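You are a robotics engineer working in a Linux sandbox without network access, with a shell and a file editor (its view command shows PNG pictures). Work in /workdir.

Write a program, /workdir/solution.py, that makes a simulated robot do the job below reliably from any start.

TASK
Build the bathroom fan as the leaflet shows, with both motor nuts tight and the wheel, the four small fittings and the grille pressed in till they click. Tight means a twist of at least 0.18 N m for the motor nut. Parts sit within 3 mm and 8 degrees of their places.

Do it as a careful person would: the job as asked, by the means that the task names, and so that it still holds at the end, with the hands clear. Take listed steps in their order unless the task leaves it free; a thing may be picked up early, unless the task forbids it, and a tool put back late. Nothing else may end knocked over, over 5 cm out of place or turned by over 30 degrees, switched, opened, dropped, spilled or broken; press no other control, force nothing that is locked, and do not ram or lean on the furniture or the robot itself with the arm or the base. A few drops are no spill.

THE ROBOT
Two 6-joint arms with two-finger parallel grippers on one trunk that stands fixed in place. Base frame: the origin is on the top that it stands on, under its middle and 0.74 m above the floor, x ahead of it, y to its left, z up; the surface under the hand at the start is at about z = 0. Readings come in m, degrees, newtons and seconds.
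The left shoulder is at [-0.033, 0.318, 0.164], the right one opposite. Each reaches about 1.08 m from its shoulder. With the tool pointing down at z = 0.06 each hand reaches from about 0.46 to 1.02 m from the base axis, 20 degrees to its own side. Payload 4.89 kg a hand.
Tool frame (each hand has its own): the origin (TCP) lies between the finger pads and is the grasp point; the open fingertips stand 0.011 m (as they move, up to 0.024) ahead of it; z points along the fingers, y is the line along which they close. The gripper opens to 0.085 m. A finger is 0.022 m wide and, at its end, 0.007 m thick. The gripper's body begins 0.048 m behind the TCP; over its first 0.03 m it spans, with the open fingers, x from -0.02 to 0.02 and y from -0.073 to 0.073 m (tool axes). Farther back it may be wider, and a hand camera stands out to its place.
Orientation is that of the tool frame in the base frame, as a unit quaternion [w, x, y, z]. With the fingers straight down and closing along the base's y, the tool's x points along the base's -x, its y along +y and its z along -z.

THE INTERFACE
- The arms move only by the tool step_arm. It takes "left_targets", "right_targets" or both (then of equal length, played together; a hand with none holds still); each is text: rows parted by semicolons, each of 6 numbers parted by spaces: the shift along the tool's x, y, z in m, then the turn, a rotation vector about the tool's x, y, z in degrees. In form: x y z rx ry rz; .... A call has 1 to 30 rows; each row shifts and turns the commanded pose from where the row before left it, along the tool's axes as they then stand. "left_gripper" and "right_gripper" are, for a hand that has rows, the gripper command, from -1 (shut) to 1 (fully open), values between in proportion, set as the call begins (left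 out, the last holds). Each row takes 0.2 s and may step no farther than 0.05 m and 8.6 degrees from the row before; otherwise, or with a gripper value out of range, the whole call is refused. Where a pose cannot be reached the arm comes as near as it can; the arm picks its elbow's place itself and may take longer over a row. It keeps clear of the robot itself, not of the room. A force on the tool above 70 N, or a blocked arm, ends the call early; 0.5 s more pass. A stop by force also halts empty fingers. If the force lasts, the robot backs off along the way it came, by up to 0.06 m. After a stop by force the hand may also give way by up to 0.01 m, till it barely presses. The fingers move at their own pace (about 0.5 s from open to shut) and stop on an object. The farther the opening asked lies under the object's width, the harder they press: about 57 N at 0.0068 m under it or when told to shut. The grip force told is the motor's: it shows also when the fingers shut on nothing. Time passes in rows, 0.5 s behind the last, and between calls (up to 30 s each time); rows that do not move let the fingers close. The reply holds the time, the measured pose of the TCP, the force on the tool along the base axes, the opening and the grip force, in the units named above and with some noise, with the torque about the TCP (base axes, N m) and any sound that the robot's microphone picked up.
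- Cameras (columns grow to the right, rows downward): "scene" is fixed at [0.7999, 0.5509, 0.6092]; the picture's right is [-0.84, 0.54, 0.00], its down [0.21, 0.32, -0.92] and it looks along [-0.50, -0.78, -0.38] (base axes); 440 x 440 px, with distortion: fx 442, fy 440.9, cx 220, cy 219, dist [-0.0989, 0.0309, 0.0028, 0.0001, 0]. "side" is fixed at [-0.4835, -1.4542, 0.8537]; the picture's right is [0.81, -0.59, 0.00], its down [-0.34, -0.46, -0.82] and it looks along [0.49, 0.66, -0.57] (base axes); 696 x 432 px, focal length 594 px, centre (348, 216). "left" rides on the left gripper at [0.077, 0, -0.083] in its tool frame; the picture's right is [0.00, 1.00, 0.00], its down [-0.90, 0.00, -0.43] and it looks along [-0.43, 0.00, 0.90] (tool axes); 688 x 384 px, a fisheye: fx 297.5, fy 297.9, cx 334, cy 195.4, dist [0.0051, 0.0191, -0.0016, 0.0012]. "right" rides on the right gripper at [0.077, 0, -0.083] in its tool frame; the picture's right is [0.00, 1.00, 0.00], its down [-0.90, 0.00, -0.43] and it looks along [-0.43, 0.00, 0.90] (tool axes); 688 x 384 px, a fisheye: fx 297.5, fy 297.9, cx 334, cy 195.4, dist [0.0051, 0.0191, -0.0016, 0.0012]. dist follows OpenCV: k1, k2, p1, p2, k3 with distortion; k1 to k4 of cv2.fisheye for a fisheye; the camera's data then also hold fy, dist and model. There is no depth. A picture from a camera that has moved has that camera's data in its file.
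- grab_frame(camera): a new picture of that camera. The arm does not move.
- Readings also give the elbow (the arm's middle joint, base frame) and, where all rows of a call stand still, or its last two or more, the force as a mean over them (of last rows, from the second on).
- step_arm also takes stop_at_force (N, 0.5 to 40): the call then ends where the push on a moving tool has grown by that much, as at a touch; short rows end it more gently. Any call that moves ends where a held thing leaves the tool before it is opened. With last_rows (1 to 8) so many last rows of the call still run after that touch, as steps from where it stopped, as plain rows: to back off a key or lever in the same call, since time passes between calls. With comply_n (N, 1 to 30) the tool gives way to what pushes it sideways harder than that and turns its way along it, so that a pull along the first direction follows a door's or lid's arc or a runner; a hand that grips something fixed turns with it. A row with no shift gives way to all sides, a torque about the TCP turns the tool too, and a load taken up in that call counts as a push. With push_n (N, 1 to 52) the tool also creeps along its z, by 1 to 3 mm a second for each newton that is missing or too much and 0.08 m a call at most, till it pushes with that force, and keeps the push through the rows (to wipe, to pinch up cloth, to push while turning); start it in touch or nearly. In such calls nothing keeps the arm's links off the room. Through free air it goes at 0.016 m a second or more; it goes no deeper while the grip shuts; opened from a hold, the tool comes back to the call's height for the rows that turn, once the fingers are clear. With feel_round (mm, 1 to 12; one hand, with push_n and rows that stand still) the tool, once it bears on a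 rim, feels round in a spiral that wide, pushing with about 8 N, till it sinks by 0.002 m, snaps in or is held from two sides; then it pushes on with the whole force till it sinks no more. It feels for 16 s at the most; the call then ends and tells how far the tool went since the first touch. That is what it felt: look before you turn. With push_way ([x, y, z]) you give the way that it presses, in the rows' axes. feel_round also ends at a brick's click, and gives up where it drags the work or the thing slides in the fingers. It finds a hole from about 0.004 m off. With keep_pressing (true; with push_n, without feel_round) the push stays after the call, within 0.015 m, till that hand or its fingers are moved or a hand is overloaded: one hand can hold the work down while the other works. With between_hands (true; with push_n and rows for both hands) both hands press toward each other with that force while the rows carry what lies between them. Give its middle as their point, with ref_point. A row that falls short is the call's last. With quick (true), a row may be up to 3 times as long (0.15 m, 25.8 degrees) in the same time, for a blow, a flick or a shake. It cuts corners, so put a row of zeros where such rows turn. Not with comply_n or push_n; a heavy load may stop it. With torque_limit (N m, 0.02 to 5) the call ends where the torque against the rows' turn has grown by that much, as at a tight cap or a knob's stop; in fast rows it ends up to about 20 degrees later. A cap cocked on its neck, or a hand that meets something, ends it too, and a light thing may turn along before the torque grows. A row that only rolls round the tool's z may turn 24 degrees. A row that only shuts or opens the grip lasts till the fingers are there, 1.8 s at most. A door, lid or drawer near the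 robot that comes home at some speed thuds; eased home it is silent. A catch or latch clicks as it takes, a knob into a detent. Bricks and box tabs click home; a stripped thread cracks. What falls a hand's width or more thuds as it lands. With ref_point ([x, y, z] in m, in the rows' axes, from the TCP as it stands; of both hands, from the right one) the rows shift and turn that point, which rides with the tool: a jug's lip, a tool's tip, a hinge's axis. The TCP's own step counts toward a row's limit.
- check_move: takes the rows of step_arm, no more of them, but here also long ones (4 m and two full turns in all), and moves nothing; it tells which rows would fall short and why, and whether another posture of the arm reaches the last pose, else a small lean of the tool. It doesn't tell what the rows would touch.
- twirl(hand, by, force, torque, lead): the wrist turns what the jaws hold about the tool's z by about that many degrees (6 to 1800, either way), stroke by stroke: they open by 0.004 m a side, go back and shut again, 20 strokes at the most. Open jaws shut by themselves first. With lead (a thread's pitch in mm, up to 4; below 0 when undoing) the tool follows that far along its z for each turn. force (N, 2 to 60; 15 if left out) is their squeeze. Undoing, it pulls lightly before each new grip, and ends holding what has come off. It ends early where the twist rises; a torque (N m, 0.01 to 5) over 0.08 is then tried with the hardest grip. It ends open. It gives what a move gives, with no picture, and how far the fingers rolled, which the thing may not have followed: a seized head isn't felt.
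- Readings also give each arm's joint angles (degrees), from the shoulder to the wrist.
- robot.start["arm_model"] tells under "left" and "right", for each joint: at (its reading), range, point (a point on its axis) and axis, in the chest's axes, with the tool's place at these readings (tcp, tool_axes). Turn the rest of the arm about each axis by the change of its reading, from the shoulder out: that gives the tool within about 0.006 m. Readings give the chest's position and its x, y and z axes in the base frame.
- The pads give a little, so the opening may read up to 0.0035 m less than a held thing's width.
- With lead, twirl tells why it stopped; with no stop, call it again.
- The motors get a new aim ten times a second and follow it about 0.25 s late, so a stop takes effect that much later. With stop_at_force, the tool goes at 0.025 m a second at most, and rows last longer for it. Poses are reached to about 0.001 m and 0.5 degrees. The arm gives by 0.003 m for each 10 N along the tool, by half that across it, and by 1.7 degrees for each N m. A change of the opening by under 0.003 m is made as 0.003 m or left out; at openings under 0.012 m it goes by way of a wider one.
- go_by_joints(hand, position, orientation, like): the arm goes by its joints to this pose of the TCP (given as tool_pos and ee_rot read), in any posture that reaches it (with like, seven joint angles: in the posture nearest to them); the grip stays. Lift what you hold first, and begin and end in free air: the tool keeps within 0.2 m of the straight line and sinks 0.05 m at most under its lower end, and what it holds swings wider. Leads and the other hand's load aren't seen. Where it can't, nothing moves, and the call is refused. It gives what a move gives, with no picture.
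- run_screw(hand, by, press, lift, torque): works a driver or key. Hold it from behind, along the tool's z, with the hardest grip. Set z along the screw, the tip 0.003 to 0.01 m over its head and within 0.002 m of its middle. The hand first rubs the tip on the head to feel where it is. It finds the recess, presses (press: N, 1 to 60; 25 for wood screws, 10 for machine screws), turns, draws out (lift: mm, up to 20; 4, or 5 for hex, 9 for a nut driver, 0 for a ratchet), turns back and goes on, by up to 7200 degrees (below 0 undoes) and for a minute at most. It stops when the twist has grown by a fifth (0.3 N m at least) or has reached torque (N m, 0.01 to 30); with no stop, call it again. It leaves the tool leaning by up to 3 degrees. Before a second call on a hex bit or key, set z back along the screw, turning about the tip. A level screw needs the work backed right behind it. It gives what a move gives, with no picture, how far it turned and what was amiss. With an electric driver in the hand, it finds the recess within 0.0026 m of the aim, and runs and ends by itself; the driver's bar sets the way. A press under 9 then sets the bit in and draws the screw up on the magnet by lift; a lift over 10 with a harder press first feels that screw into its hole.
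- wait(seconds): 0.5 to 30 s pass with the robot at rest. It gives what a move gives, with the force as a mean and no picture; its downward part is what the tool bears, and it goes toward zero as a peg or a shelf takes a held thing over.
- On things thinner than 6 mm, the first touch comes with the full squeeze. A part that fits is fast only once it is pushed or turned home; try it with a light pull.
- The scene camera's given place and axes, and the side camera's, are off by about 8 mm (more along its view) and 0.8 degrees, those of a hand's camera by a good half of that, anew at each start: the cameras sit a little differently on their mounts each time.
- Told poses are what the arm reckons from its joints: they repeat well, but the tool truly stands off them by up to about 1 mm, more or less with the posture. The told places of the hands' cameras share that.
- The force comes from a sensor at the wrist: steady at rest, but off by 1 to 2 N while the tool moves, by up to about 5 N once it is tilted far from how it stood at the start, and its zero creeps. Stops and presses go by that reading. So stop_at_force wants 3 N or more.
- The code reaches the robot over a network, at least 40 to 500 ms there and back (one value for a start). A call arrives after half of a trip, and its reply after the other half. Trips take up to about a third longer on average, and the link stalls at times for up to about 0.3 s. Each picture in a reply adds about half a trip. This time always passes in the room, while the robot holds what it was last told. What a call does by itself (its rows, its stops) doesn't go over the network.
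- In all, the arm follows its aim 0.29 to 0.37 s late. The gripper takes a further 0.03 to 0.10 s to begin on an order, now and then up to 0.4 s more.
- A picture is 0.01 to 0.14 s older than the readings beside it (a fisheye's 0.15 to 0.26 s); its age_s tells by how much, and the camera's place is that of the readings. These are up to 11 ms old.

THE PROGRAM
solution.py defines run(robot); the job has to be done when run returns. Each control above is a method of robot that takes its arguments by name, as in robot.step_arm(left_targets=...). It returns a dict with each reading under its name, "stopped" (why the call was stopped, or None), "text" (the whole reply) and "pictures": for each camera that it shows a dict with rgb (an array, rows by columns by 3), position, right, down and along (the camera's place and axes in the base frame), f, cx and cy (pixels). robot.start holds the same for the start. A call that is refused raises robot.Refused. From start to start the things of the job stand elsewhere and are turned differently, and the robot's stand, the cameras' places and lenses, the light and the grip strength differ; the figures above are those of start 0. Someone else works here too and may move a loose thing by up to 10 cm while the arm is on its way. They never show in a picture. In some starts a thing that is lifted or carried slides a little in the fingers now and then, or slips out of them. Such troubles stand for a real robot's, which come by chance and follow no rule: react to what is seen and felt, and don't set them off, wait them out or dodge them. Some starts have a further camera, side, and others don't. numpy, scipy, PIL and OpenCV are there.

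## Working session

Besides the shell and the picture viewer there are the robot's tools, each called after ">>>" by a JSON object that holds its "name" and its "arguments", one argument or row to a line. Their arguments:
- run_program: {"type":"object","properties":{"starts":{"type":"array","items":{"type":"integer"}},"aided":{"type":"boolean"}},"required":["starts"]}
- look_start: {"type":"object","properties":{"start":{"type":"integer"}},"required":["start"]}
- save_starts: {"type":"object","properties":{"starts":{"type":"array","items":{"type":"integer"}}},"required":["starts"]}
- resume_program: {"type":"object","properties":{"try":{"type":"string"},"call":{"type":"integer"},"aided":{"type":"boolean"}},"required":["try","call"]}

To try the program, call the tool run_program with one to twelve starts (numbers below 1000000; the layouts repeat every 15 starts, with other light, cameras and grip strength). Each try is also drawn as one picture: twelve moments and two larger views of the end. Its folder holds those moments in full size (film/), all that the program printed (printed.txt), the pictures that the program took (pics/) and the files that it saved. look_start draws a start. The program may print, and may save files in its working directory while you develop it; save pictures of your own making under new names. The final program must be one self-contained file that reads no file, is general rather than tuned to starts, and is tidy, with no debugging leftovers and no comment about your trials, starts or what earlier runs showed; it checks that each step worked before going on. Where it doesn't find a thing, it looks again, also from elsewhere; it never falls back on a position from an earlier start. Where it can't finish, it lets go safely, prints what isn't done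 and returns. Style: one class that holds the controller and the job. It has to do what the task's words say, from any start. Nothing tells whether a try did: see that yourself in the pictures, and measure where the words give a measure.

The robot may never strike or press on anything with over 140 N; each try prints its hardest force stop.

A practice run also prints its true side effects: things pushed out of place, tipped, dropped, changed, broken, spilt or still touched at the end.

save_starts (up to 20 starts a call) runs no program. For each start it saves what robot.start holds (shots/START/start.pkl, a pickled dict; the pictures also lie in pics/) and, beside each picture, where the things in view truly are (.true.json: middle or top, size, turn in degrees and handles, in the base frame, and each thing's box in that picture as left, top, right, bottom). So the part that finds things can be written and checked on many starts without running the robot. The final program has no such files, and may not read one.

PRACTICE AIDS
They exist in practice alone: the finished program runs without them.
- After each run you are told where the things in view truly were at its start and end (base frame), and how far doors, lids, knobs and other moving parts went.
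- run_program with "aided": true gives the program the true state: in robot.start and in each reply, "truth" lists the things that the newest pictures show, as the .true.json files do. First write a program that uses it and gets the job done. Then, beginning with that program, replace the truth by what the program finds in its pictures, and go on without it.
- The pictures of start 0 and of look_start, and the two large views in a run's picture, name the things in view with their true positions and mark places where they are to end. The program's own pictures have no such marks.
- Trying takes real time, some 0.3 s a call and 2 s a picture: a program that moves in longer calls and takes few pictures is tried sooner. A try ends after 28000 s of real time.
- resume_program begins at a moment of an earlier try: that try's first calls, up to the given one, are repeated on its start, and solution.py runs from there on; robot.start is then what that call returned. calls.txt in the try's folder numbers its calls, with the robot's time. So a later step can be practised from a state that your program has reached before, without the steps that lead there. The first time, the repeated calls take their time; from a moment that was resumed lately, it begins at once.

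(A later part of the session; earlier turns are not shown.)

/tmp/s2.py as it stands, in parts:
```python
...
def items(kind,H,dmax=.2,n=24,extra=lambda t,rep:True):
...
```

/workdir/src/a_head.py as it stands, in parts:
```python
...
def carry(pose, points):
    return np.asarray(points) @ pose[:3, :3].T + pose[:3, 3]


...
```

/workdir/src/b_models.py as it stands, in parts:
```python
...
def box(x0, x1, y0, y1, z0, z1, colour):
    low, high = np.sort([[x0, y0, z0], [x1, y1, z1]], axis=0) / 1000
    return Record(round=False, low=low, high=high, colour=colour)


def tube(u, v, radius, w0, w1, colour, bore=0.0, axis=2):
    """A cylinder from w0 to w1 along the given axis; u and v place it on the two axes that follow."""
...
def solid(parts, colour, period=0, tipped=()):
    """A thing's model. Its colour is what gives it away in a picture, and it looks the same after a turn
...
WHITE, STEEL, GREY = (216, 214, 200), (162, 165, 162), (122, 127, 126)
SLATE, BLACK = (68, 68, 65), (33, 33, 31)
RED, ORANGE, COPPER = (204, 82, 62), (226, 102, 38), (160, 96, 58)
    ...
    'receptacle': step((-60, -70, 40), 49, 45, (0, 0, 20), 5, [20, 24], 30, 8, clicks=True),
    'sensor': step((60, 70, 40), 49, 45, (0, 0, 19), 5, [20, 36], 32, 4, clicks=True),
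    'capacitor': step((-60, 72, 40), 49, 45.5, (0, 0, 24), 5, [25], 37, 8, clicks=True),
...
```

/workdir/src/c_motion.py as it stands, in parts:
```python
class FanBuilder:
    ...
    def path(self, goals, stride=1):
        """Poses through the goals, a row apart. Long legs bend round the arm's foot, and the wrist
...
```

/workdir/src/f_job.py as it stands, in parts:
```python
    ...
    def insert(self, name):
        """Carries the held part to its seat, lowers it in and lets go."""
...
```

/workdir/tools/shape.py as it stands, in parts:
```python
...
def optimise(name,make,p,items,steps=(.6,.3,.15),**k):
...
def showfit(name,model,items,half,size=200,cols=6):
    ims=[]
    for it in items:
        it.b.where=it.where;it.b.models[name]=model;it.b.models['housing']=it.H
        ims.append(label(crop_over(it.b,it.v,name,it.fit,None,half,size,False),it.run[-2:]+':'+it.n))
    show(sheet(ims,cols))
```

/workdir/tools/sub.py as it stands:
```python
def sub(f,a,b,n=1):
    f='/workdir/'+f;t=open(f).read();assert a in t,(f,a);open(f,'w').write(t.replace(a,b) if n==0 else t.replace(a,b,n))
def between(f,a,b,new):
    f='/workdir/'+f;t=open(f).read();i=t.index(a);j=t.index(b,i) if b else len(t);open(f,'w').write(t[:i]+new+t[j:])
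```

```bash
cd /workdir && export OMP_NUM_THREADS=1; python3 - <<'E'
import sys;sys.path.insert(0,'tools')
from sub import *
sub('src/b_models.py',"5, [20, 36], 32, 4, clicks","5, [20, 36], 28, 17, clicks")
E
cat > /tmp/s4.py <<'E'
import sys;sys.path.insert(0,'/tmp')
from s2 import *
k=sys.argv[1];steps=(1,.5,.25)
if k=='motor':
    I=items(k,64,.21,16);half=.06
    def make(hx,hy,h,cx,cy,c0,c1,r1,z1,r2,z2,px,py,pz): return solid([box(-hx,hx,-hy,hy,0,h,SLATE),box(-px,px,-py,py,pz-2,pz,STEEL),box(-cx,cx,-cy,cy,c0,c1,COPPER),tube(0,0,r1,h,z1,STEEL),tube(0,0,r2,z1,z2,STEEL),tube(0,0,3,z2,64,STEEL),tube(-62,0,4,pz-1,pz+.1,SLATE),tube(62,0,4,pz-1,pz+.1,SLATE)],GREY,180)
    p=dict(hx=28,hy=18,h=40,cx=15,cy=25.5,c0=8,c1=33.5,r1=11,z1=42,r2=7,z2=46,px=75,py=14,pz=26)
if k=='collar':
    I=items(k,90,.24,16);half=.06
    def make(x0,x1,hy,h,r,zc,xe,bore,f0,f1,r2): return solid([box(x0,x1,-hy,hy,0,h,SLATE),tube(0,zc,r,x1,xe,SLATE,bore=bore,axis=0),box(f0,f1,-4,4,70,90,SLATE),tube(0,zc,r2,x0-.1,x0+1,STEEL,axis=0)],SLATE,360)
    p=dict(x0=-21,x1=-17,hy=42,h=76,r=34,zc=38,xe=21,bore=32,f0=-6,f1=19.5,r2=30.6)
if k=='wheel':
    I=items(k,26,.21,16);half=.06
    def make(r,h,b1,b2,rh,hh,t): return solid([tube(0,0,r,0,2.5,WHITE),tube(0,0,r-1,2.5,h-t,STEEL,bore=b1),tube(0,0,r,h-t,h,WHITE,bore=b2),tube(0,0,rh,2.5,hh,WHITE),tube(0,0,3,hh-1,hh+.05,SLATE)],WHITE)
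    p=dict(r=50,h=22.5,b1=42,b2=46,rh=9,hh=26,t=2.5)
if k=='grille':
    I=items(k,33,.22,16);half=.13
    def make(hx,hy,h,z0,r,kh,r2,sx,sy,w): return solid([box(-hx,hx,-hy,hy,z0,h,WHITE),box(-97,97,-92,92,0,z0,WHITE),tube(0,0,r,h,kh,WHITE),tube(0,0,r2,kh,kh+.3,STEEL)]+[box(-sx,sx,(sy-w)*s,(sy+w)*s,h-1,h+.05,SLATE) for s in(-1,1)],WHITE,180)
    p=dict(hx=111,hy=106,h=14,z0=7,r=20,kh=32.7,r2=12,sx=90,sy=75,w=1.7)
p=optimise(k,make,p,I,steps=steps)
print(k,'xy',np.median([norm(carry(it.fit,make(**p).centre)[:2]-it.t['centre'][:2]) for it in I]))
showfit(k,make(**p),I[::3][:4],half,340,4);os.rename('/workdir/view/a.png',f'/workdir/view/{k}.png')
E
(python3 /tmp/s4.py motor; python3 /tmp/s4.py wheel) > /tmp/a.txt 2>&1 & (python3 /tmp/s4.py collar; python3 /tmp/s4.py grille) 2>&1; wait; cat /tmp/a.txt; python3 -c "
import cv2,numpy as np
cv2.imwrite('/workdir/view/a.png',np.vstack([cv2.imread(f'/workdir/view/{k}.png') for k in('motor','collar','grille')]))"
```

```text
collar 89 16
start (np.float64(0.4058852051087055), np.float64(0.8261752311844073))
1 {'x0': -21, 'x1': -17, 'hy': 42, 'h': 76, 'r': 34, 'zc': 38, 'xe': 21, 'bore': 34, 'f0': -4, 'f1': 18.5, 'r2': 30.6} [0.313 0.869]
0.5 {'x0': -21, 'x1': -17, 'hy': 42, 'h': 76, 'r': 34, 'zc': 37.5, 'xe': 21, 'bore': 34, 'f0': -4, 'f1': 19.0, 'r2': 30.6} [0.299 0.876]
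0.25 {'x0': -21, 'x1': -17, 'hy': 42.25, 'h': 75.75, 'r': 34, 'zc': 37.5, 'xe': 21, 'bore': 34, 'f0': -4.25, 'f1': 19.0, 'r2': 30.85} [0.283 0.878]
collar xy 0.0011177039007710902
grille 69 16
start (np.float64(0.28085130466745134), np.float64(0.9119970618397006))
1 {'hx': 111, 'hy': 106, 'h': 14, 'z0': 8, 'r': 20, 'kh': 33.7, 'r2': 12, 'sx': 90, 'sy': 75, 'w': 1.7} [0.263 0.922]
0.5 {'hx': 111, 'hy': 106, 'h': 14, 'z0': 8, 'r': 20, 'kh': 33.2, 'r2': 12, 'sx': 90.5, 'sy': 75, 'w': 1.7} [0.252 0.923]
0.25 {'hx': 111.25, 'hy': 106, 'h': 13.75, 'z0': 8, 'r': 20, 'kh': 33.2, 'r2': 12, 'sx': 90.5, 'sy': 75, 'w': 1.7} [0.242 0.924]
grille xy 0.0010524637460910331
motor 30 16
start (np.float64(0.5521185291084489), np.float64(0.813871853540789))
1 {'hx': 28, 'hy': 18, 'h': 39, 'cx': 14, 'cy': 25.5, 'c0': 8, 'c1': 34.5, 'r1': 10, 'z1': 43, 'r2': 7, 'z2': 46, 'px': 75, 'py': 14, 'pz': 27} [0.515 0.819]
0.5 {'hx': 28, 'hy': 18, 'h': 39.5, 'cx': 14, 'cy': 25.5, 'c0': 8, 'c1': 35.0, 'r1': 10.5, 'z1': 42.5, 'r2': 7, 'z2': 46, 'px': 75, 'py': 14, 'pz': 27} [0.495 0.832]
0.25 {'hx': 28, 'hy': 18, 'h': 39.5, 'cx': 14, 'cy': 25.5, 'c0': 8, 'c1': 35.0, 'r1': 10.5, 'z1': 42.5, 'r2': 6.75, 'z2': 46, 'px': 75, 'py': 14, 'pz': 27.25} [0.491 0.836]
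motor xy 0.0009690991692531449
wheel 28 16
start (np.float64(0.6159314858448488), np.float64(0.7676953834340225))
1 {'r': 50, 'h': 22.5, 'b1': 43, 'b2': 46, 'rh': 9, 'hh': 26, 't': 0.5} [0.501 0.832]
sol:395: RuntimeWarning: invalid value encountered in divide
0.5 {'r': 50.5, 'h': 22.0, 'b1': 42.5, 'b2': 46, 'rh': 9, 'hh': 26, 't': 0.5} [0.444 0.843]
0.25 {'r': 50.5, 'h': 22.0, 'b1': 42.25, 'b2': 46, 'rh': 9, 'hh': 26, 't': 0.25} [0.425 0.85 ]
wheel xy 0.0010641502040903998
```

View /workdir/view/a.png

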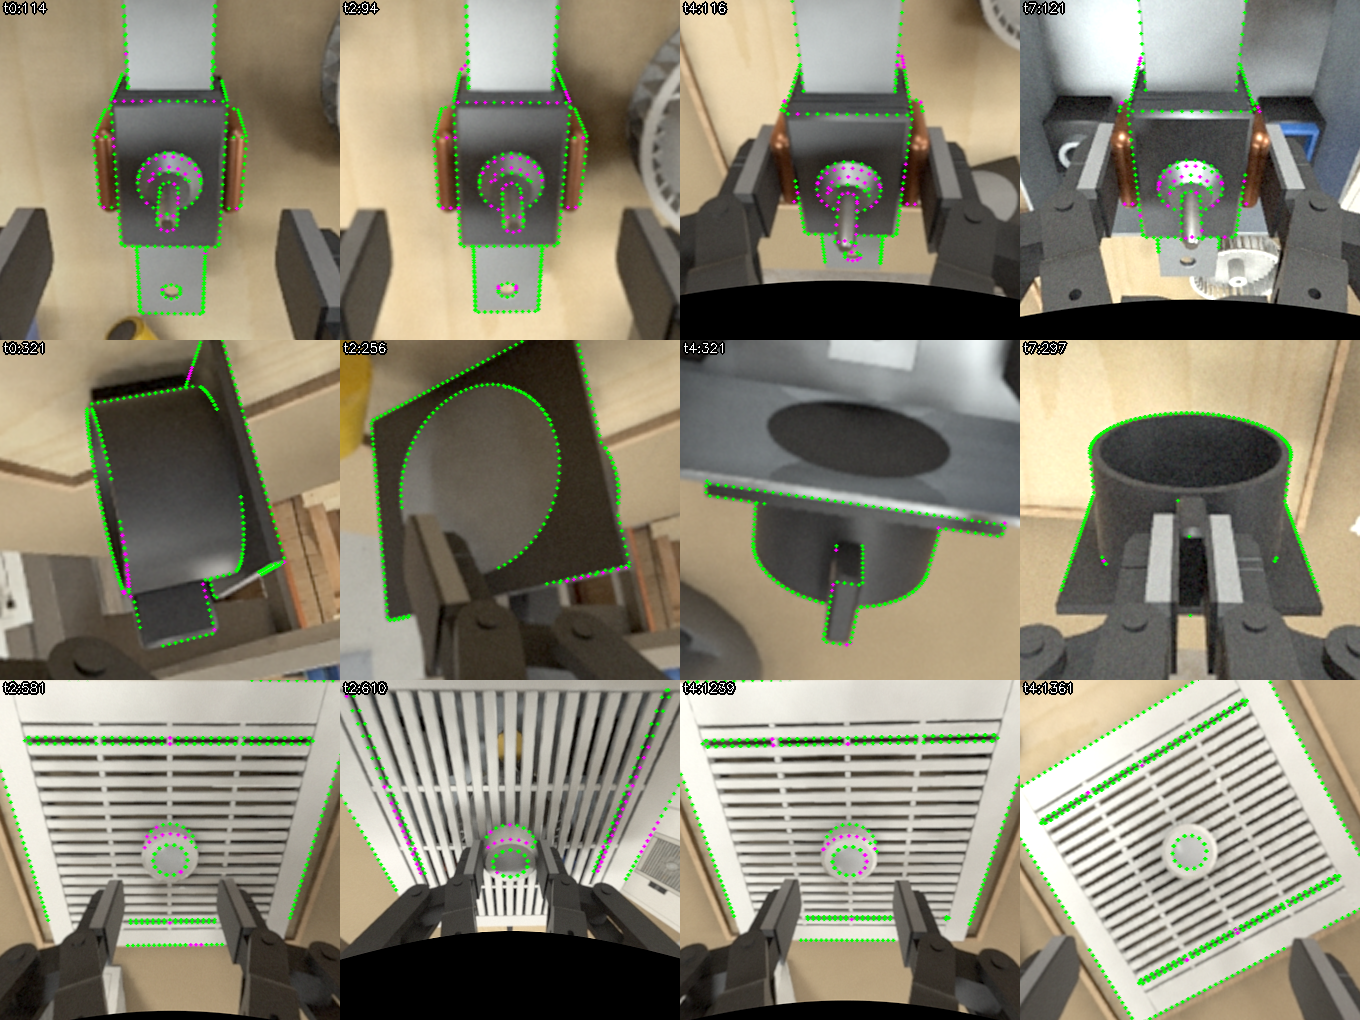

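```bash
cd /workdir && wc -l src/*.py dev/base.py dev/j.py && cat src/a_head.py src/b_models.py
```

```text
   84 src/a_head.py
  375 src/b_models.py
  196 src/c_motion.py
  322 src/d_vision.py
  138 src/e_plan.py
  219 src/f_job.py
   33 dev/base.py
   40 dev/j.py
 1407 total
"""Builds the bathroom fan in the leaflet's order.

Every thing is a small solid model that is fitted to the edges in the hand cameras' pictures.
The right hand does the work; the left one is parked out of its way.
Poses are 4 x 4 matrices in metres and angles are degrees; the models are written in millimetres.
"""
import functools
import heapq
import itertools
import time
from types import SimpleNamespace as Record

import cv2
import numpy as np
from numpy.linalg import inv, norm
from scipy.spatial.transform import Rotation


def shift(x=0.0, y=0.0, z=0.0):
    pose = np.eye(4)
    pose[:3, 3] = x, y, z
    return pose


def turn(x=0.0, y=0.0, z=0.0):
    pose = np.eye(4)
    pose[:3, :3] = cv2.Rodrigues(np.radians([x, y, z], dtype=float))[0]
    return pose


def turn_of(pose):
    return Rotation.from_matrix(pose[:3, :3]).as_rotvec(degrees=True)


def carry(pose, points):
    return np.asarray(points) @ pose[:3, :3].T + pose[:3, 3]


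def wrap(angle, period=360):
    return (angle + period / 2) % period - period / 2


def bearing(vector):
    return np.degrees(np.arctan2(vector[1], vector[0]))


def heading_to(angle):
    return np.array([np.cos(np.radians(angle)), np.sin(np.radians(angle)), 0.0])


def hanging(point, yaw, lean=0.0):
    """A tool pose with the fingers down. The camera looks toward yaw; a positive lean lifts it."""
    return shift(*point) @ turn(z=yaw) @ turn(y=180 + lean)


def yaw_of(pose):
    return bearing(pose[:3, 1]) - 90


def raised(pose, height):
    return shift(z=height) @ pose


def apart(first, second):
    """The distance and the angle between two poses."""
    return norm(first[:3, 3] - second[:3, 3]), norm(turn_of(inv(first) @ second))


def cheapest_first(options, surcharge):
    """Yields the items of (cost, item) pairs by their full cost, working out a surcharge only once it matters."""
    queue = sorted((cost, number, False) for number, (cost, _) in enumerate(options))
    while queue:
        cost, number, complete = heapq.heappop(queue)
        if complete and cost < np.inf:
            yield options[number][1]
        elif not complete:
            heapq.heappush(queue, (cost + surcharge(options[number][1]), number, True))


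def rows(start, poses):
    steps = [inv(a) @ b for a, b in zip([start] + poses, poses)]
    return '; '.join(' '.join(f'{value:.6f}' for value in [*step[:3, 3], *turn_of(step)]) for step in steps)


# ---- solid models

def box(x0, x1, y0, y1, z0, z1, colour):
    low, high = np.sort([[x0, y0, z0], [x1, y1, z1]], axis=0) / 1000
    return Record(round=False, low=low, high=high, colour=colour)


def tube(u, v, radius, w0, w1, colour, bore=0.0, axis=2):
    """A cylinder from w0 to w1 along the given axis; u and v place it on the two axes that follow."""
    order = [(axis + 1) % 3, (axis + 2) % 3, axis]
    back = np.argsort(order)
    low = np.array([u - radius, v - radius, w0])[back] / 1000
    high = np.array([u + radius, v + radius, w1])[back] / 1000
    return Record(round=True, low=low, high=high, colour=colour, order=order, back=back,
                  radius=radius / 1000, bore=bore / 1000, half=(w1 - w0) / 2000)


def frame(x, y, half_x, half_y, wall, z0, z1, colour):
    """Four walls round an opening of the given half sizes."""
    out_x, out_y = half_x + wall, half_y + wall
    return ([box(x + s * half_x, x + s * out_x, y - out_y, y + out_y, z0, z1, colour) for s in (-1, 1)]
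            + [box(x - out_x, x + out_x, y + s * half_y, y + s * out_y, z0, z1, colour) for s in (-1, 1)])


def solid(parts, colour, period=0, tipped=()):
    """A thing's model. Its colour is what gives it away in a picture, and it looks the same after a turn
    by period about z (0: round). Tipped lists the turns about x and y in which it may lie, other than upright."""
    low, high = np.min([part.low for part in parts], axis=0), np.max([part.high for part in parts], axis=0)
    return Record(parts=parts, colour=colour, period=period, size=high - low, centre=(low + high) / 2,
                  corners=np.array(list(itertools.product(*zip(low, high)))), radius=norm(high - low) / 2,
                  rests=[turn(*angles) for angles in [(0, 0), *tipped]])


def step(seat, entry, lodged, handle, bite, widths, top, spread, clicks=False):
    """How a part goes in. Its foot ends at the seat, in the housing's frame; it first meets the housing at
    the height of entry and is surely caught at that of lodged. The fingertips go a bite past its handle, where
    it has the given widths across its y and its x. They press on it at the height of top, a spread apart."""
    return Record(seat=shift(*np.divide(seat, 1000)), travel=(entry - seat[2]) / 1000, lodged=(lodged - seat[2]) / 1000,
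                  handle=np.divide(handle, 1000), bite=bite / 1000, widths=np.divide(widths, 1000), top=top / 1000,
                  spread=spread / 1000, clicks=clicks)


def moved(part, offset):
    return Record(**{**vars(part), 'low': part.low + offset, 'high': part.high + offset})


WOOD, RIM, PLANK = (165, 140, 100), (186, 140, 92), (207, 180, 132)
WHITE, STEEL, GREY = (216, 214, 200), (162, 165, 162), (122, 127, 126)
SLATE, BLACK = (68, 68, 65), (33, 33, 31)
RED, ORANGE, COPPER = (204, 82, 62), (226, 102, 38), (160, 96, 58)
YELLOW, BRASS, BLUE = (225, 174, 42), (208, 161, 68), (66, 99, 162)
ON_HEAD, ON_SIDE, ON_FRONT, ON_BACK = (180, 0), (90, 0), (0, 90), (0, -90)

MODELS = {
    'housing': solid(
        frame(0, 0, 97.6, 92.6, 2.4, 0, 82, GREY) + [box(-100, 100, -95, 95, 0, 3, GREY)]
        + [tube(0, 40.5, 31, 97.3, 100.3, BLACK, axis=0),
           box(38.5, 81.5, -87.5, -52.5, 3, 40, BLACK), tube(60, -70, 12.6, 46, 49, WHITE, bore=8.5),
           box(-81.5, -38.5, -87.5, -52.5, 3, 40, BLACK), *frame(-60, -70, 12.5, 10.5, 3, 40, 49, WHITE),
           box(38.5, 81.5, 52.5, 87.5, 3, 40, BLACK), *frame(60, 70, 18.5, 10.5, 3, 40, 49, BLUE),
           box(-81.5, -38.5, 52.5, 91.5, 3, 40, BLACK), tube(-60, 72, 16.2, 40, 49, BLACK, bore=13)]
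        + [part for s in (-1, 1) for part in (
            tube(62 * s, 0, 9, 3, 20, STEEL), tube(62 * s, 0, 3, 20, 45, STEEL),
            box(100, 109, 43.5 * s, 49 * s, 0, 60, GREY), box(107, 109, 37.5 * s, 49 * s, 0, 60, GREY))],
        GREY, 360),
    'board': solid(frame(0, 0, 129, 144, 6, 0, 12, RIM) + [box(-130, 130, -145, 145, 0, 6, PLANK)], PLANK, 180),
    'foot': solid([tube(0, 0, 75, 0, 20, SLATE), tube(0, 0, 60, 20, 230, SLATE)], SLATE),
    'mount': solid([tube(0, 0, 11, 0, 12, RED, bore=3.5)], RED, 0, [ON_SIDE]),
    'motor': solid(
        [box(-28, 28, -18, 18, 0, 38, SLATE), box(-75, 75, -14, 14, 24, 26, STEEL),
         box(-15, 15, -25.5, 25.5, 8, 33.5, COPPER), tube(0, 0, 11, 38, 38.5, STEEL), tube(0, 0, 7, 38, 44, STEEL), tube(0, 0, 3, 44, 64, STEEL),
         tube(-62, 0, 4, 25, 26.1, SLATE), tube(62, 0, 4, 25, 26.1, SLATE)], GREY, 180, [ON_SIDE]),
    'nut': solid([tube(0, 0, 12.2, 3.4, 15, BRASS), tube(0, 0, 7.5, 0, 3.4, BRASS), tube(0, 0, 2.9, -0.05, 15.05, BLACK)],
                 BRASS, 0, [ON_HEAD, ON_SIDE]),
    'wheel': solid(
        [tube(0, 0, 50, 0, 2.5, WHITE), tube(0, 0, 49, 2.5, 20, STEEL, bore=42), tube(0, 0, 50, 20, 22.5, WHITE, bore=46),
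         tube(0, 0, 9, 2.5, 26, WHITE), tube(0, 0, 3, 25, 26.05, SLATE)], WHITE),
    'gland': solid([tube(0, 0, 11.6, 7.3, 28, ORANGE, bore=5.7), tube(0, 0, 7.5, 0, 7.3, ORANGE)],
                   ORANGE, 0, [ON_HEAD, ON_SIDE]),
    'receptacle': solid(
        [box(-12, 12, -10, 10, 1.3, 30, WHITE), box(-10, 10, -8, 8, 0, 1.3, WHITE)]
        + [box(x - 0.75, x + 0.75, -4, 4, 29, 30.05, BLACK) for x in (-6, 6)],
        WHITE, 180, [ON_HEAD, ON_SIDE, ON_FRONT]),
    'sensor': solid(
        [box(-18, 18, -10, 10, 1.7, 28, BLUE), box(-16, 16, -8, 8, 0, 1.7, BLUE), tube(0, 0, 5.6, 28, 32, WHITE)]
        + [box(x - 0.5, x + 0.5, -6, 6, 27, 28.05, BLACK) for x in (-15.5, -12.7, -9.9, 9.9, 12.7, 15.5)],
        BLUE, 180, [ON_HEAD, ON_SIDE, ON_FRONT]),
    'capacitor': solid([tube(0, 0, 12.6, 0, 35.6, YELLOW), tube(0, 0, 9, 35.6, 37, BLACK)], YELLOW, 0, [ON_HEAD, ON_SIDE]),
    'collar': solid(
        [box(-21, -17, -42, 42, 0, 76, SLATE), tube(0, 38, 34, -17, 21, SLATE, axis=0),
         box(-6, 19.5, -4, 4, 70, 90, SLATE), tube(0, 38, 30.6, -21.1, -20, STEEL, axis=0)], SLATE, 360,
        [ON_FRONT, ON_BACK]),
    'grille': solid(
        [box(-111, 111, -106, 106, 7, 14, WHITE), box(-97, 97, -92, 92, 0, 7, WHITE), tube(0, 0, 20, 14, 32, WHITE),
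         tube(0, 0, 12, 32, 33, STEEL)] + [box(-90, 90, 73.3 * s, 76.7 * s, 13, 14.05, SLATE) for s in (-1, 1)],
        WHITE, 180),
}

STEPS = {
    'mount 1': step((-62, 0, 20), 45, 40, (0, 0, 8), 5, [22], 12, 10),
    'mount 2': step((62, 0, 20), 45, 40, (0, 0, 8), 5, [22], 12, 10),
    'motor': step((0, 0, 8), 21, 16, (0, 0, 26), 10, [52, 0], 40, 26),
    'nut 1': step((-62, 0, 34.5), 45, 42.5, (0, 0, 11.5), 4, [25.8], 15, 10),
    'nut 2': step((62, 0, 34.5), 45, 42.5, (0, 0, 11.5), 4, [25.8], 15, 10),
    'wheel': step((0, 0, 54), 72, 66, (0, 0, 20), 8, [18], 25.5, 8, clicks=True),
    'gland': step((60, -70, 40), 49, 45, (0, 0, 20), 5, [23.6], 28, 10, clicks=True),
    'receptacle': step((-60, -70, 40), 49, 45, (0, 0, 20), 5, [20, 24], 30, 8, clicks=True),
    'sensor': step((60, 70, 40), 49, 45, (0, 0, 19), 5, [20, 36], 28, 17, clicks=True),
    'capacitor': step((-60, 72, 40), 49, 45.5, (0, 0, 24), 5, [25], 37, 8, clicks=True),
    'collar': step((122.3, 0, 3), 60, 10, (6.75, 0, 82), 6, [8, 0], 89.3, 0),
    'grille': step((0, 0, 75), 82, 79, (0, 0, 24), 7, [40], 32.7, 26, clicks=True),
}
BOARDS = ('board 1', 'board 2')

WIDEST = 0.085
GIVE = 0.0003  # m that the arm yields to each newton
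TIGHT = 0.25  # N m, with a margin over the 0.18 that a nut needs
WRIST_LENGTH, WRIST_OFFSET = 0.242, 0.134
PARKING = (0.38, 0.34, 0.33)
SAFE_HEIGHT, HOVER = 0.105, 0.05
SURVEY = ((0.30, -0.99, -90), (0.33, -0.83, -90), (0.33, -0.60, -30), (0.30, -0.37, 40), (0.28, -0.20, 90))
CAMERA_SLACK = (6, 6, 6, 1, 1, 1)
BENCH = Record(low=np.array([-0.02, -1.1]), high=np.array([0.53, -0.02]))


def kind_of(name):
    return name.split()[0]


def respun(model, pose):
    """A round model's pose, spun about its own axis till its x is level."""
    return pose if model.period else pose @ turn(z=bearing(pose[2, :2]) - 90)


def at_rest(model, pose, floor):
    """The nearest pose in which the model lies flat on a floor of this height."""
    middle, pose = carry(pose, model.centre), respun(model, pose).copy()
    axis = abs(pose[2, :3]).argmax()
    upright = Rotation.align_vectors([0, 0, np.sign(pose[2, axis])], pose[:3, axis])[0]
    pose[:3, :3] = upright.as_matrix() @ pose[:3, :3]
    corners = carry(pose, model.corners)
    return shift(*(middle - corners.mean(axis=0))[:2], floor - corners[:, 2].min()) @ pose


def tilt_of(pose):
    return np.degrees(np.arccos(np.clip(pose[2, 2], -1, 1)))


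def fingertip(gap):
    """How far the fingertips stand ahead of the tool's origin at this opening."""
    return np.sqrt(0.0575 ** 2 - (gap / 2 - 0.0057) ** 2) - 0.033


@functools.cache
def hand_pieces(gap):
    """The gripper and its camera as convex pieces, each given by points on it in the tool's frame."""
    g, t = gap * 500, fingertip(gap) * 1000
    knuckle = 60 + 0.35 * g
    finger = [(-11, 11, [(g, t), (g + 7.5, t), (g + 7.5, t - 44), (g, t - 44)]),
              (-11, 11, [(g + 7, t - 6), (g + 12.5, t - 8), (g + 13, t - 44), (g + 7, t - 44)]),
              (-14, 14, [(g, t - 38), (g + 13, t - 38), (g + 20, t - 44), (g + 31, t - 44), (g + 31, t - 58), (g, t - 58)]),
              (-14, 14, [(g + 14, t - 50), (g + 31, t - 44), (knuckle, -62), (knuckle, -80), (40, -85)]),
              (-20, 20, [(g - 2, t - 50), (g + 14, t - 50), (22, -85), (4, -85)])]
    body = [(-20, 20, [(-25, -48), (25, -48), (42, -85), (-42, -85)]),
            (-38, 38, [(-38, -100), (38, -100), (38, -160), (-38, -160)]),
            (-56, -30, [(-20, -83), (20, -83), (20, -120), (-20, -120)]),
            (35, 98, [(-28, -77), (28, -77), (28, -125), (-28, -125)])]
    pieces = []
    for x0, x1, outline in finger + [(a, b, np.multiply(o, (-1, 1))) for a, b, o in finger] + body:
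        spacing = 3 if min(z for _, z in outline) > -100 else 8
        ring = np.vstack([np.linspace(a, b, int(norm(a - b) / spacing) + 2)
                          for a, b in zip(np.array(outline), np.roll(outline, -1, axis=0))])
        pieces.append(np.vstack([np.c_[np.full(len(ring), x), ring]
                                 for x in np.linspace(x0, x1, (x1 - x0) // spacing + 2)]) / 1000)
    return pieces


def hand_points(gap):
    return np.vstack(hand_pieces(round(gap, 3)))


def pad_corners(tool, gap):
    """Where the two ends of the fingertips' edge are, the lower one first."""
    corners = carry(tool, [(x, 0, fingertip(gap)) for x in (-0.011, 0.011)])
    return corners[corners[:, 2].argsort()]


def workable(tool):
    """Whether the tool hangs steeply enough, with its camera well off the bench."""
    return tool[2, 2] < -0.46 and tool[2, 0] > -0.65 and abs(tool[2, 1]) < 0.55


def distances(model, points):
    """How far each point, in the model's frame, lies outside each of its parts (below zero: inside)."""
    gaps = []
    for part in model.parts:
        local = points - (part.low + part.high) / 2
        if part.round:
            u, v, w = local[:, part.order].T
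            out = np.hypot(u, v)
            excess = np.c_[np.maximum(out - part.radius, part.bore - out if part.bore else -1), abs(w) - part.half]
        else:
            excess = abs(local) - (part.high - part.low) / 2
        gaps.append(norm(np.maximum(excess, 0), axis=1) + np.minimum(excess.max(axis=1), 0))
    return np.array(gaps)


# ---- pictures of the models

def camera_pose(picture):
    pose = shift(*picture['position'])
    pose[:3, :3] = Rotation.from_matrix(np.transpose([picture[axis] for axis in ('right', 'down', 'along')])).as_matrix()
    return pose


def project(view, points):
    """The pixels at which the fisheye camera sees these points."""
    local = carry(inv(view.pose), points)
    out = np.maximum(np.hypot(local[..., 0], local[..., 1]), 1e-12)
    angle = np.arctan2(out, local[..., 2])
    return view.centre + view.focal * local[..., :2] * (angle * np.polyval(view.lens, angle ** 2) / out)[..., None]


def sight(view, pixels):
    """The directions in which these pixels look."""
    flat = (np.asarray(pixels, float) - view.centre) / view.focal
    out = angle = np.maximum(norm(flat, axis=-1, keepdims=True), 1e-9)
    for _ in range(8):
        angle = out / np.polyval(view.lens, angle ** 2)
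    return np.concatenate([flat * np.sin(angle) / out, np.cos(angle)], axis=-1) @ view.pose[:3, :3].T


def sample(image, pixels):
    pixels = pixels.astype(np.float32)
    return cv2.remap(image, pixels[..., 0], pixels[..., 1], cv2.INTER_LINEAR)


def shade(rgb):
    """Colours as their hue and a little of their brightness, both measured from the table's wood."""
    level = np.log((np.asarray(rgb, np.float32) + 4) / np.float32(np.add(WOOD, 4)))
    hue = level[..., ::2] - level[..., 1:2]
    return np.concatenate([hue / (norm(hue, axis=-1, keepdims=True) + 0.5), level.mean(axis=-1, keepdims=True) / 5], axis=-1)


def likeness(first, second):
    return np.exp(-((first - second) ** 2).sum(axis=-1) / 0.05)


def grain(image, blur):
    """Which way the edges run at each pixel, as the cosine and sine of twice their angle."""
    level = np.log(image + 12)
    across, down = cv2.Sobel(level, -1, 1, 0, scale=1 / 8), cv2.Sobel(level, -1, 0, 1, scale=1 / 8)
    xx, yy, xy = (cv2.blur(product.sum(axis=2), (3, 3)) for product in (across ** 2, down ** 2, across * down))
    return cv2.GaussianBlur(np.dstack([xx - yy, 2 * xy]) / (xx + yy + 0.004)[..., None], (0, 0), blur)


def bench_grid(cell, height):
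    x, y = np.meshgrid(*(np.arange(a, b, cell) for a, b in zip(BENCH.low, BENCH.high)))
    return np.dstack([x, y, np.full_like(x, height)])


def hits(part, origin, rays):
    """Yields the rays that meet each face of a part, with their depths and the face's normals."""
    first, second = (part.low - origin) / rays, (part.high - origin) / rays
    near = np.minimum(first, second)
    depth = near.max(axis=1)
    met = np.flatnonzero(depth < np.maximum(first, second).min(axis=1))
    if not part.round:
        yield met, depth[met], np.eye(3)[near[met].argmax(axis=1)] * -np.sign(rays[met])
        return
    start, rays = (origin - (part.low + part.high) / 2)[part.order], rays[met][:, part.order]
    a, b = (rays[:, :2] ** 2).sum(axis=1), rays[:, :2] @ start[:2]
    for radius, side in ((part.radius, 1), (part.bore, -1))[:2 if part.bore else 1]:
        root = b * b - a * (start[:2] @ start[:2] - radius ** 2)
        depth = (-b - side * np.sqrt(np.maximum(root, 0))) / a
        point = start + depth[:, None] * rays
        good = (root > 0) & (abs(point[:, 2]) < part.half)
        yield met[good], depth[good], (point[good] * (side / radius, side / radius, 0))[:, part.back]
    facing = -np.sign(rays[:, 2])
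    depth = (facing * part.half - start[2]) / rays[:, 2]
    out = norm(start[:2] + depth[:, None] * rays[:, :2], axis=1)
    good = (out < part.radius) & (out >= part.bore)
    yield met[good], depth[good], np.outer(facing[good], (0, 0, 1))[:, part.back]


def render(scene, origin, rays):
    """What each ray meets among the scene's (model, pose) pairs, or else on the table: its depth, its
    colour, how much light that gets, and the number of the thing (-1 for the table)."""
    depth = origin[2] / np.maximum(-rays[:, 2], 1e-3) + 0.01
    colour, light, owner = np.full((len(rays), 3), WOOD, float), np.ones(len(rays)), np.full(len(rays), -1)
    for number, (model, pose) in enumerate(scene):
        toward = carry(pose, model.centre) - origin
        near = np.flatnonzero(toward @ toward - (rays @ toward) ** 2 < model.radius ** 2)
        start, local = carry(inv(pose), origin), rays[near] @ pose[:3, :3] + 1e-12
        for part in model.parts if len(near) else ():
            for met, far, normals in hits(part, start, local):
                front = (far > 0) & (far < depth[near[met]])
                index = near[met[front]]
                depth[index], colour[index], owner[index] = far[front], part.colour, number
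                light[index] = 0.62 + 0.38 * np.maximum(normals[front] @ pose[2, :3], -0.5)
    return Record(depth=depth, colour=colour, light=light, owner=owner)


def wireframe(model, origin, spacing):
    """Points on a model's edges and on its cylinders' outlines as seen from origin, with their tangents."""
    points, tangents = [], []

    def line(a, b):
        count = int(norm(b - a) / spacing + 0.5)
        points.append(a + np.outer((np.arange(count) + 0.5) / max(count, 1), b - a))
        tangents.append(np.tile((b - a) / norm(b - a), (count, 1)))

    for part in model.parts:
        if not part.round:
            corners = np.array(list(itertools.product(*zip(part.low, part.high))))
            for corner, bit in itertools.product(range(8), (1, 2, 4)):
                if not corner & bit:
                    line(corners[corner], corners[corner | bit])
            continue
        middle, axes = (part.low + part.high) / 2, np.eye(3)[part.order]
        for radius, end in itertools.product(filter(None, (part.radius, part.bore)), (-part.half, part.half)):
            angles = np.linspace(0, 2 * np.pi, max(10, int(2 * np.pi * radius / spacing)), endpoint=False)
            points.append(middle + end * axes[2] + radius * np.c_[np.cos(angles), np.sin(angles)] @ axes[:2])
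            tangents.append(np.c_[-np.sin(angles), np.cos(angles)] @ axes[:2])
        seen_from = axes[:2] @ (origin - middle)
        spread = np.degrees(np.arccos(min(1, part.radius / max(norm(seen_from), 1e-9))))
        for side in (-spread, spread):
            flank = middle + part.radius * heading_to(bearing(seen_from) + side) @ axes
            line(flank - part.half * axes[2], flank + part.half * axes[2])
    return np.vstack(points), np.vstack(tangents)


def unit(vectors):
    return vectors / np.maximum(norm(vectors, axis=-1, keepdims=True), 1e-12)


def expected_edges(view, model, pose, others):
    """The model's edge points that should show in a view, with their pixels, normals and steps in colour."""
    origin = view.pose[:3, 3]
    spacing = max(model.radius / 30, norm(carry(pose, model.centre) - origin) / 150)
    points, tangents = wireframe(model, carry(inv(pose), origin), spacing)
    points, tangents = carry(pose, points), tangents @ pose[:3, :3].T
    pixels, rays = project(view, points), unit(points - origin)
    across = np.cross(rays, tangents)
    keep = (sample(view.clear, pixels[None])[0] > 0.99) & (norm(across, axis=1) > 0.3)
    points, tangents, pixels, rays, across = points[keep], tangents[keep], pixels[keep], rays[keep], unit(across[keep])
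    sides = render([(model, pose)] + others, origin, unit(np.vstack([rays + 0.002 * across, rays - 0.002 * across])))
    depths, colours = sides.depth.reshape(2, -1), (sides.colour * sides.light[:, None]).reshape(2, -1, 3)
    distance, change = norm(points - origin, axis=1), colours[0] - colours[1]
    keep = ((abs(depths.min(axis=0) - distance) < 0.007) & (depths.max(axis=0) > distance - 0.0015)
            & (norm(change, axis=1) > 18) & (sides.owner.reshape(2, -1) == 0).any(axis=0))
    points, pixels = points[keep], pixels[keep]
    normals = unit(project(view, points + 1e-4 * tangents[keep]) - pixels)[:, ::-1] * (-1, 1)
    normals *= np.sign(((project(view, points + 1e-4 * across[keep]) - pixels) * normals).sum(axis=1))[:, None]
    return Record(points=points, pixels=pixels, normals=normals, change=unit(change[keep]),
                  leeway=np.maximum(1.1, 0.0006 * view.focal[0] / distance[keep]))


def match_edges(view, edges, span):
    """How many pixels along its normal each edge truly lies, and how much to trust that."""
    offsets = np.arange(-span - 1, span + 1.01, 0.5)
    line = edges.pixels[:, None] + offsets[:, None] * edges.normals[:, None]
    along = edges.normals[:, None, ::-1] * (-1, 1)
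    profile = sum(sample(view.image, line + k * along) for k in (-1, 0, 1)) / 3
    slope, offsets = profile[:, 2:] - profile[:, :-2], offsets[1:-1]
    strength = np.maximum((slope * edges.change[:, None]).sum(axis=2), 0.35 * norm(slope, axis=2))
    before, peak, after = strength[:, :-2], strength[:, 1:-1], strength[:, 2:]
    merit = np.where((peak > before) & (peak >= after) & (peak > 3.5), np.sqrt(peak), 0)
    merit *= np.exp(-(offsets[1:-1] / span) ** 2)
    best = np.arange(len(merit)), merit.argmax(axis=1)
    bend = np.minimum(before[best] - 2 * peak[best] + after[best], -1e-6)
    found = offsets[1:-1][best[1]] + 0.25 * np.clip((before[best] - after[best]) / bend, -2, 2)
    return found, np.where(merit[best] > 0, np.minimum(peak[best] / 20, 1), 0)
```

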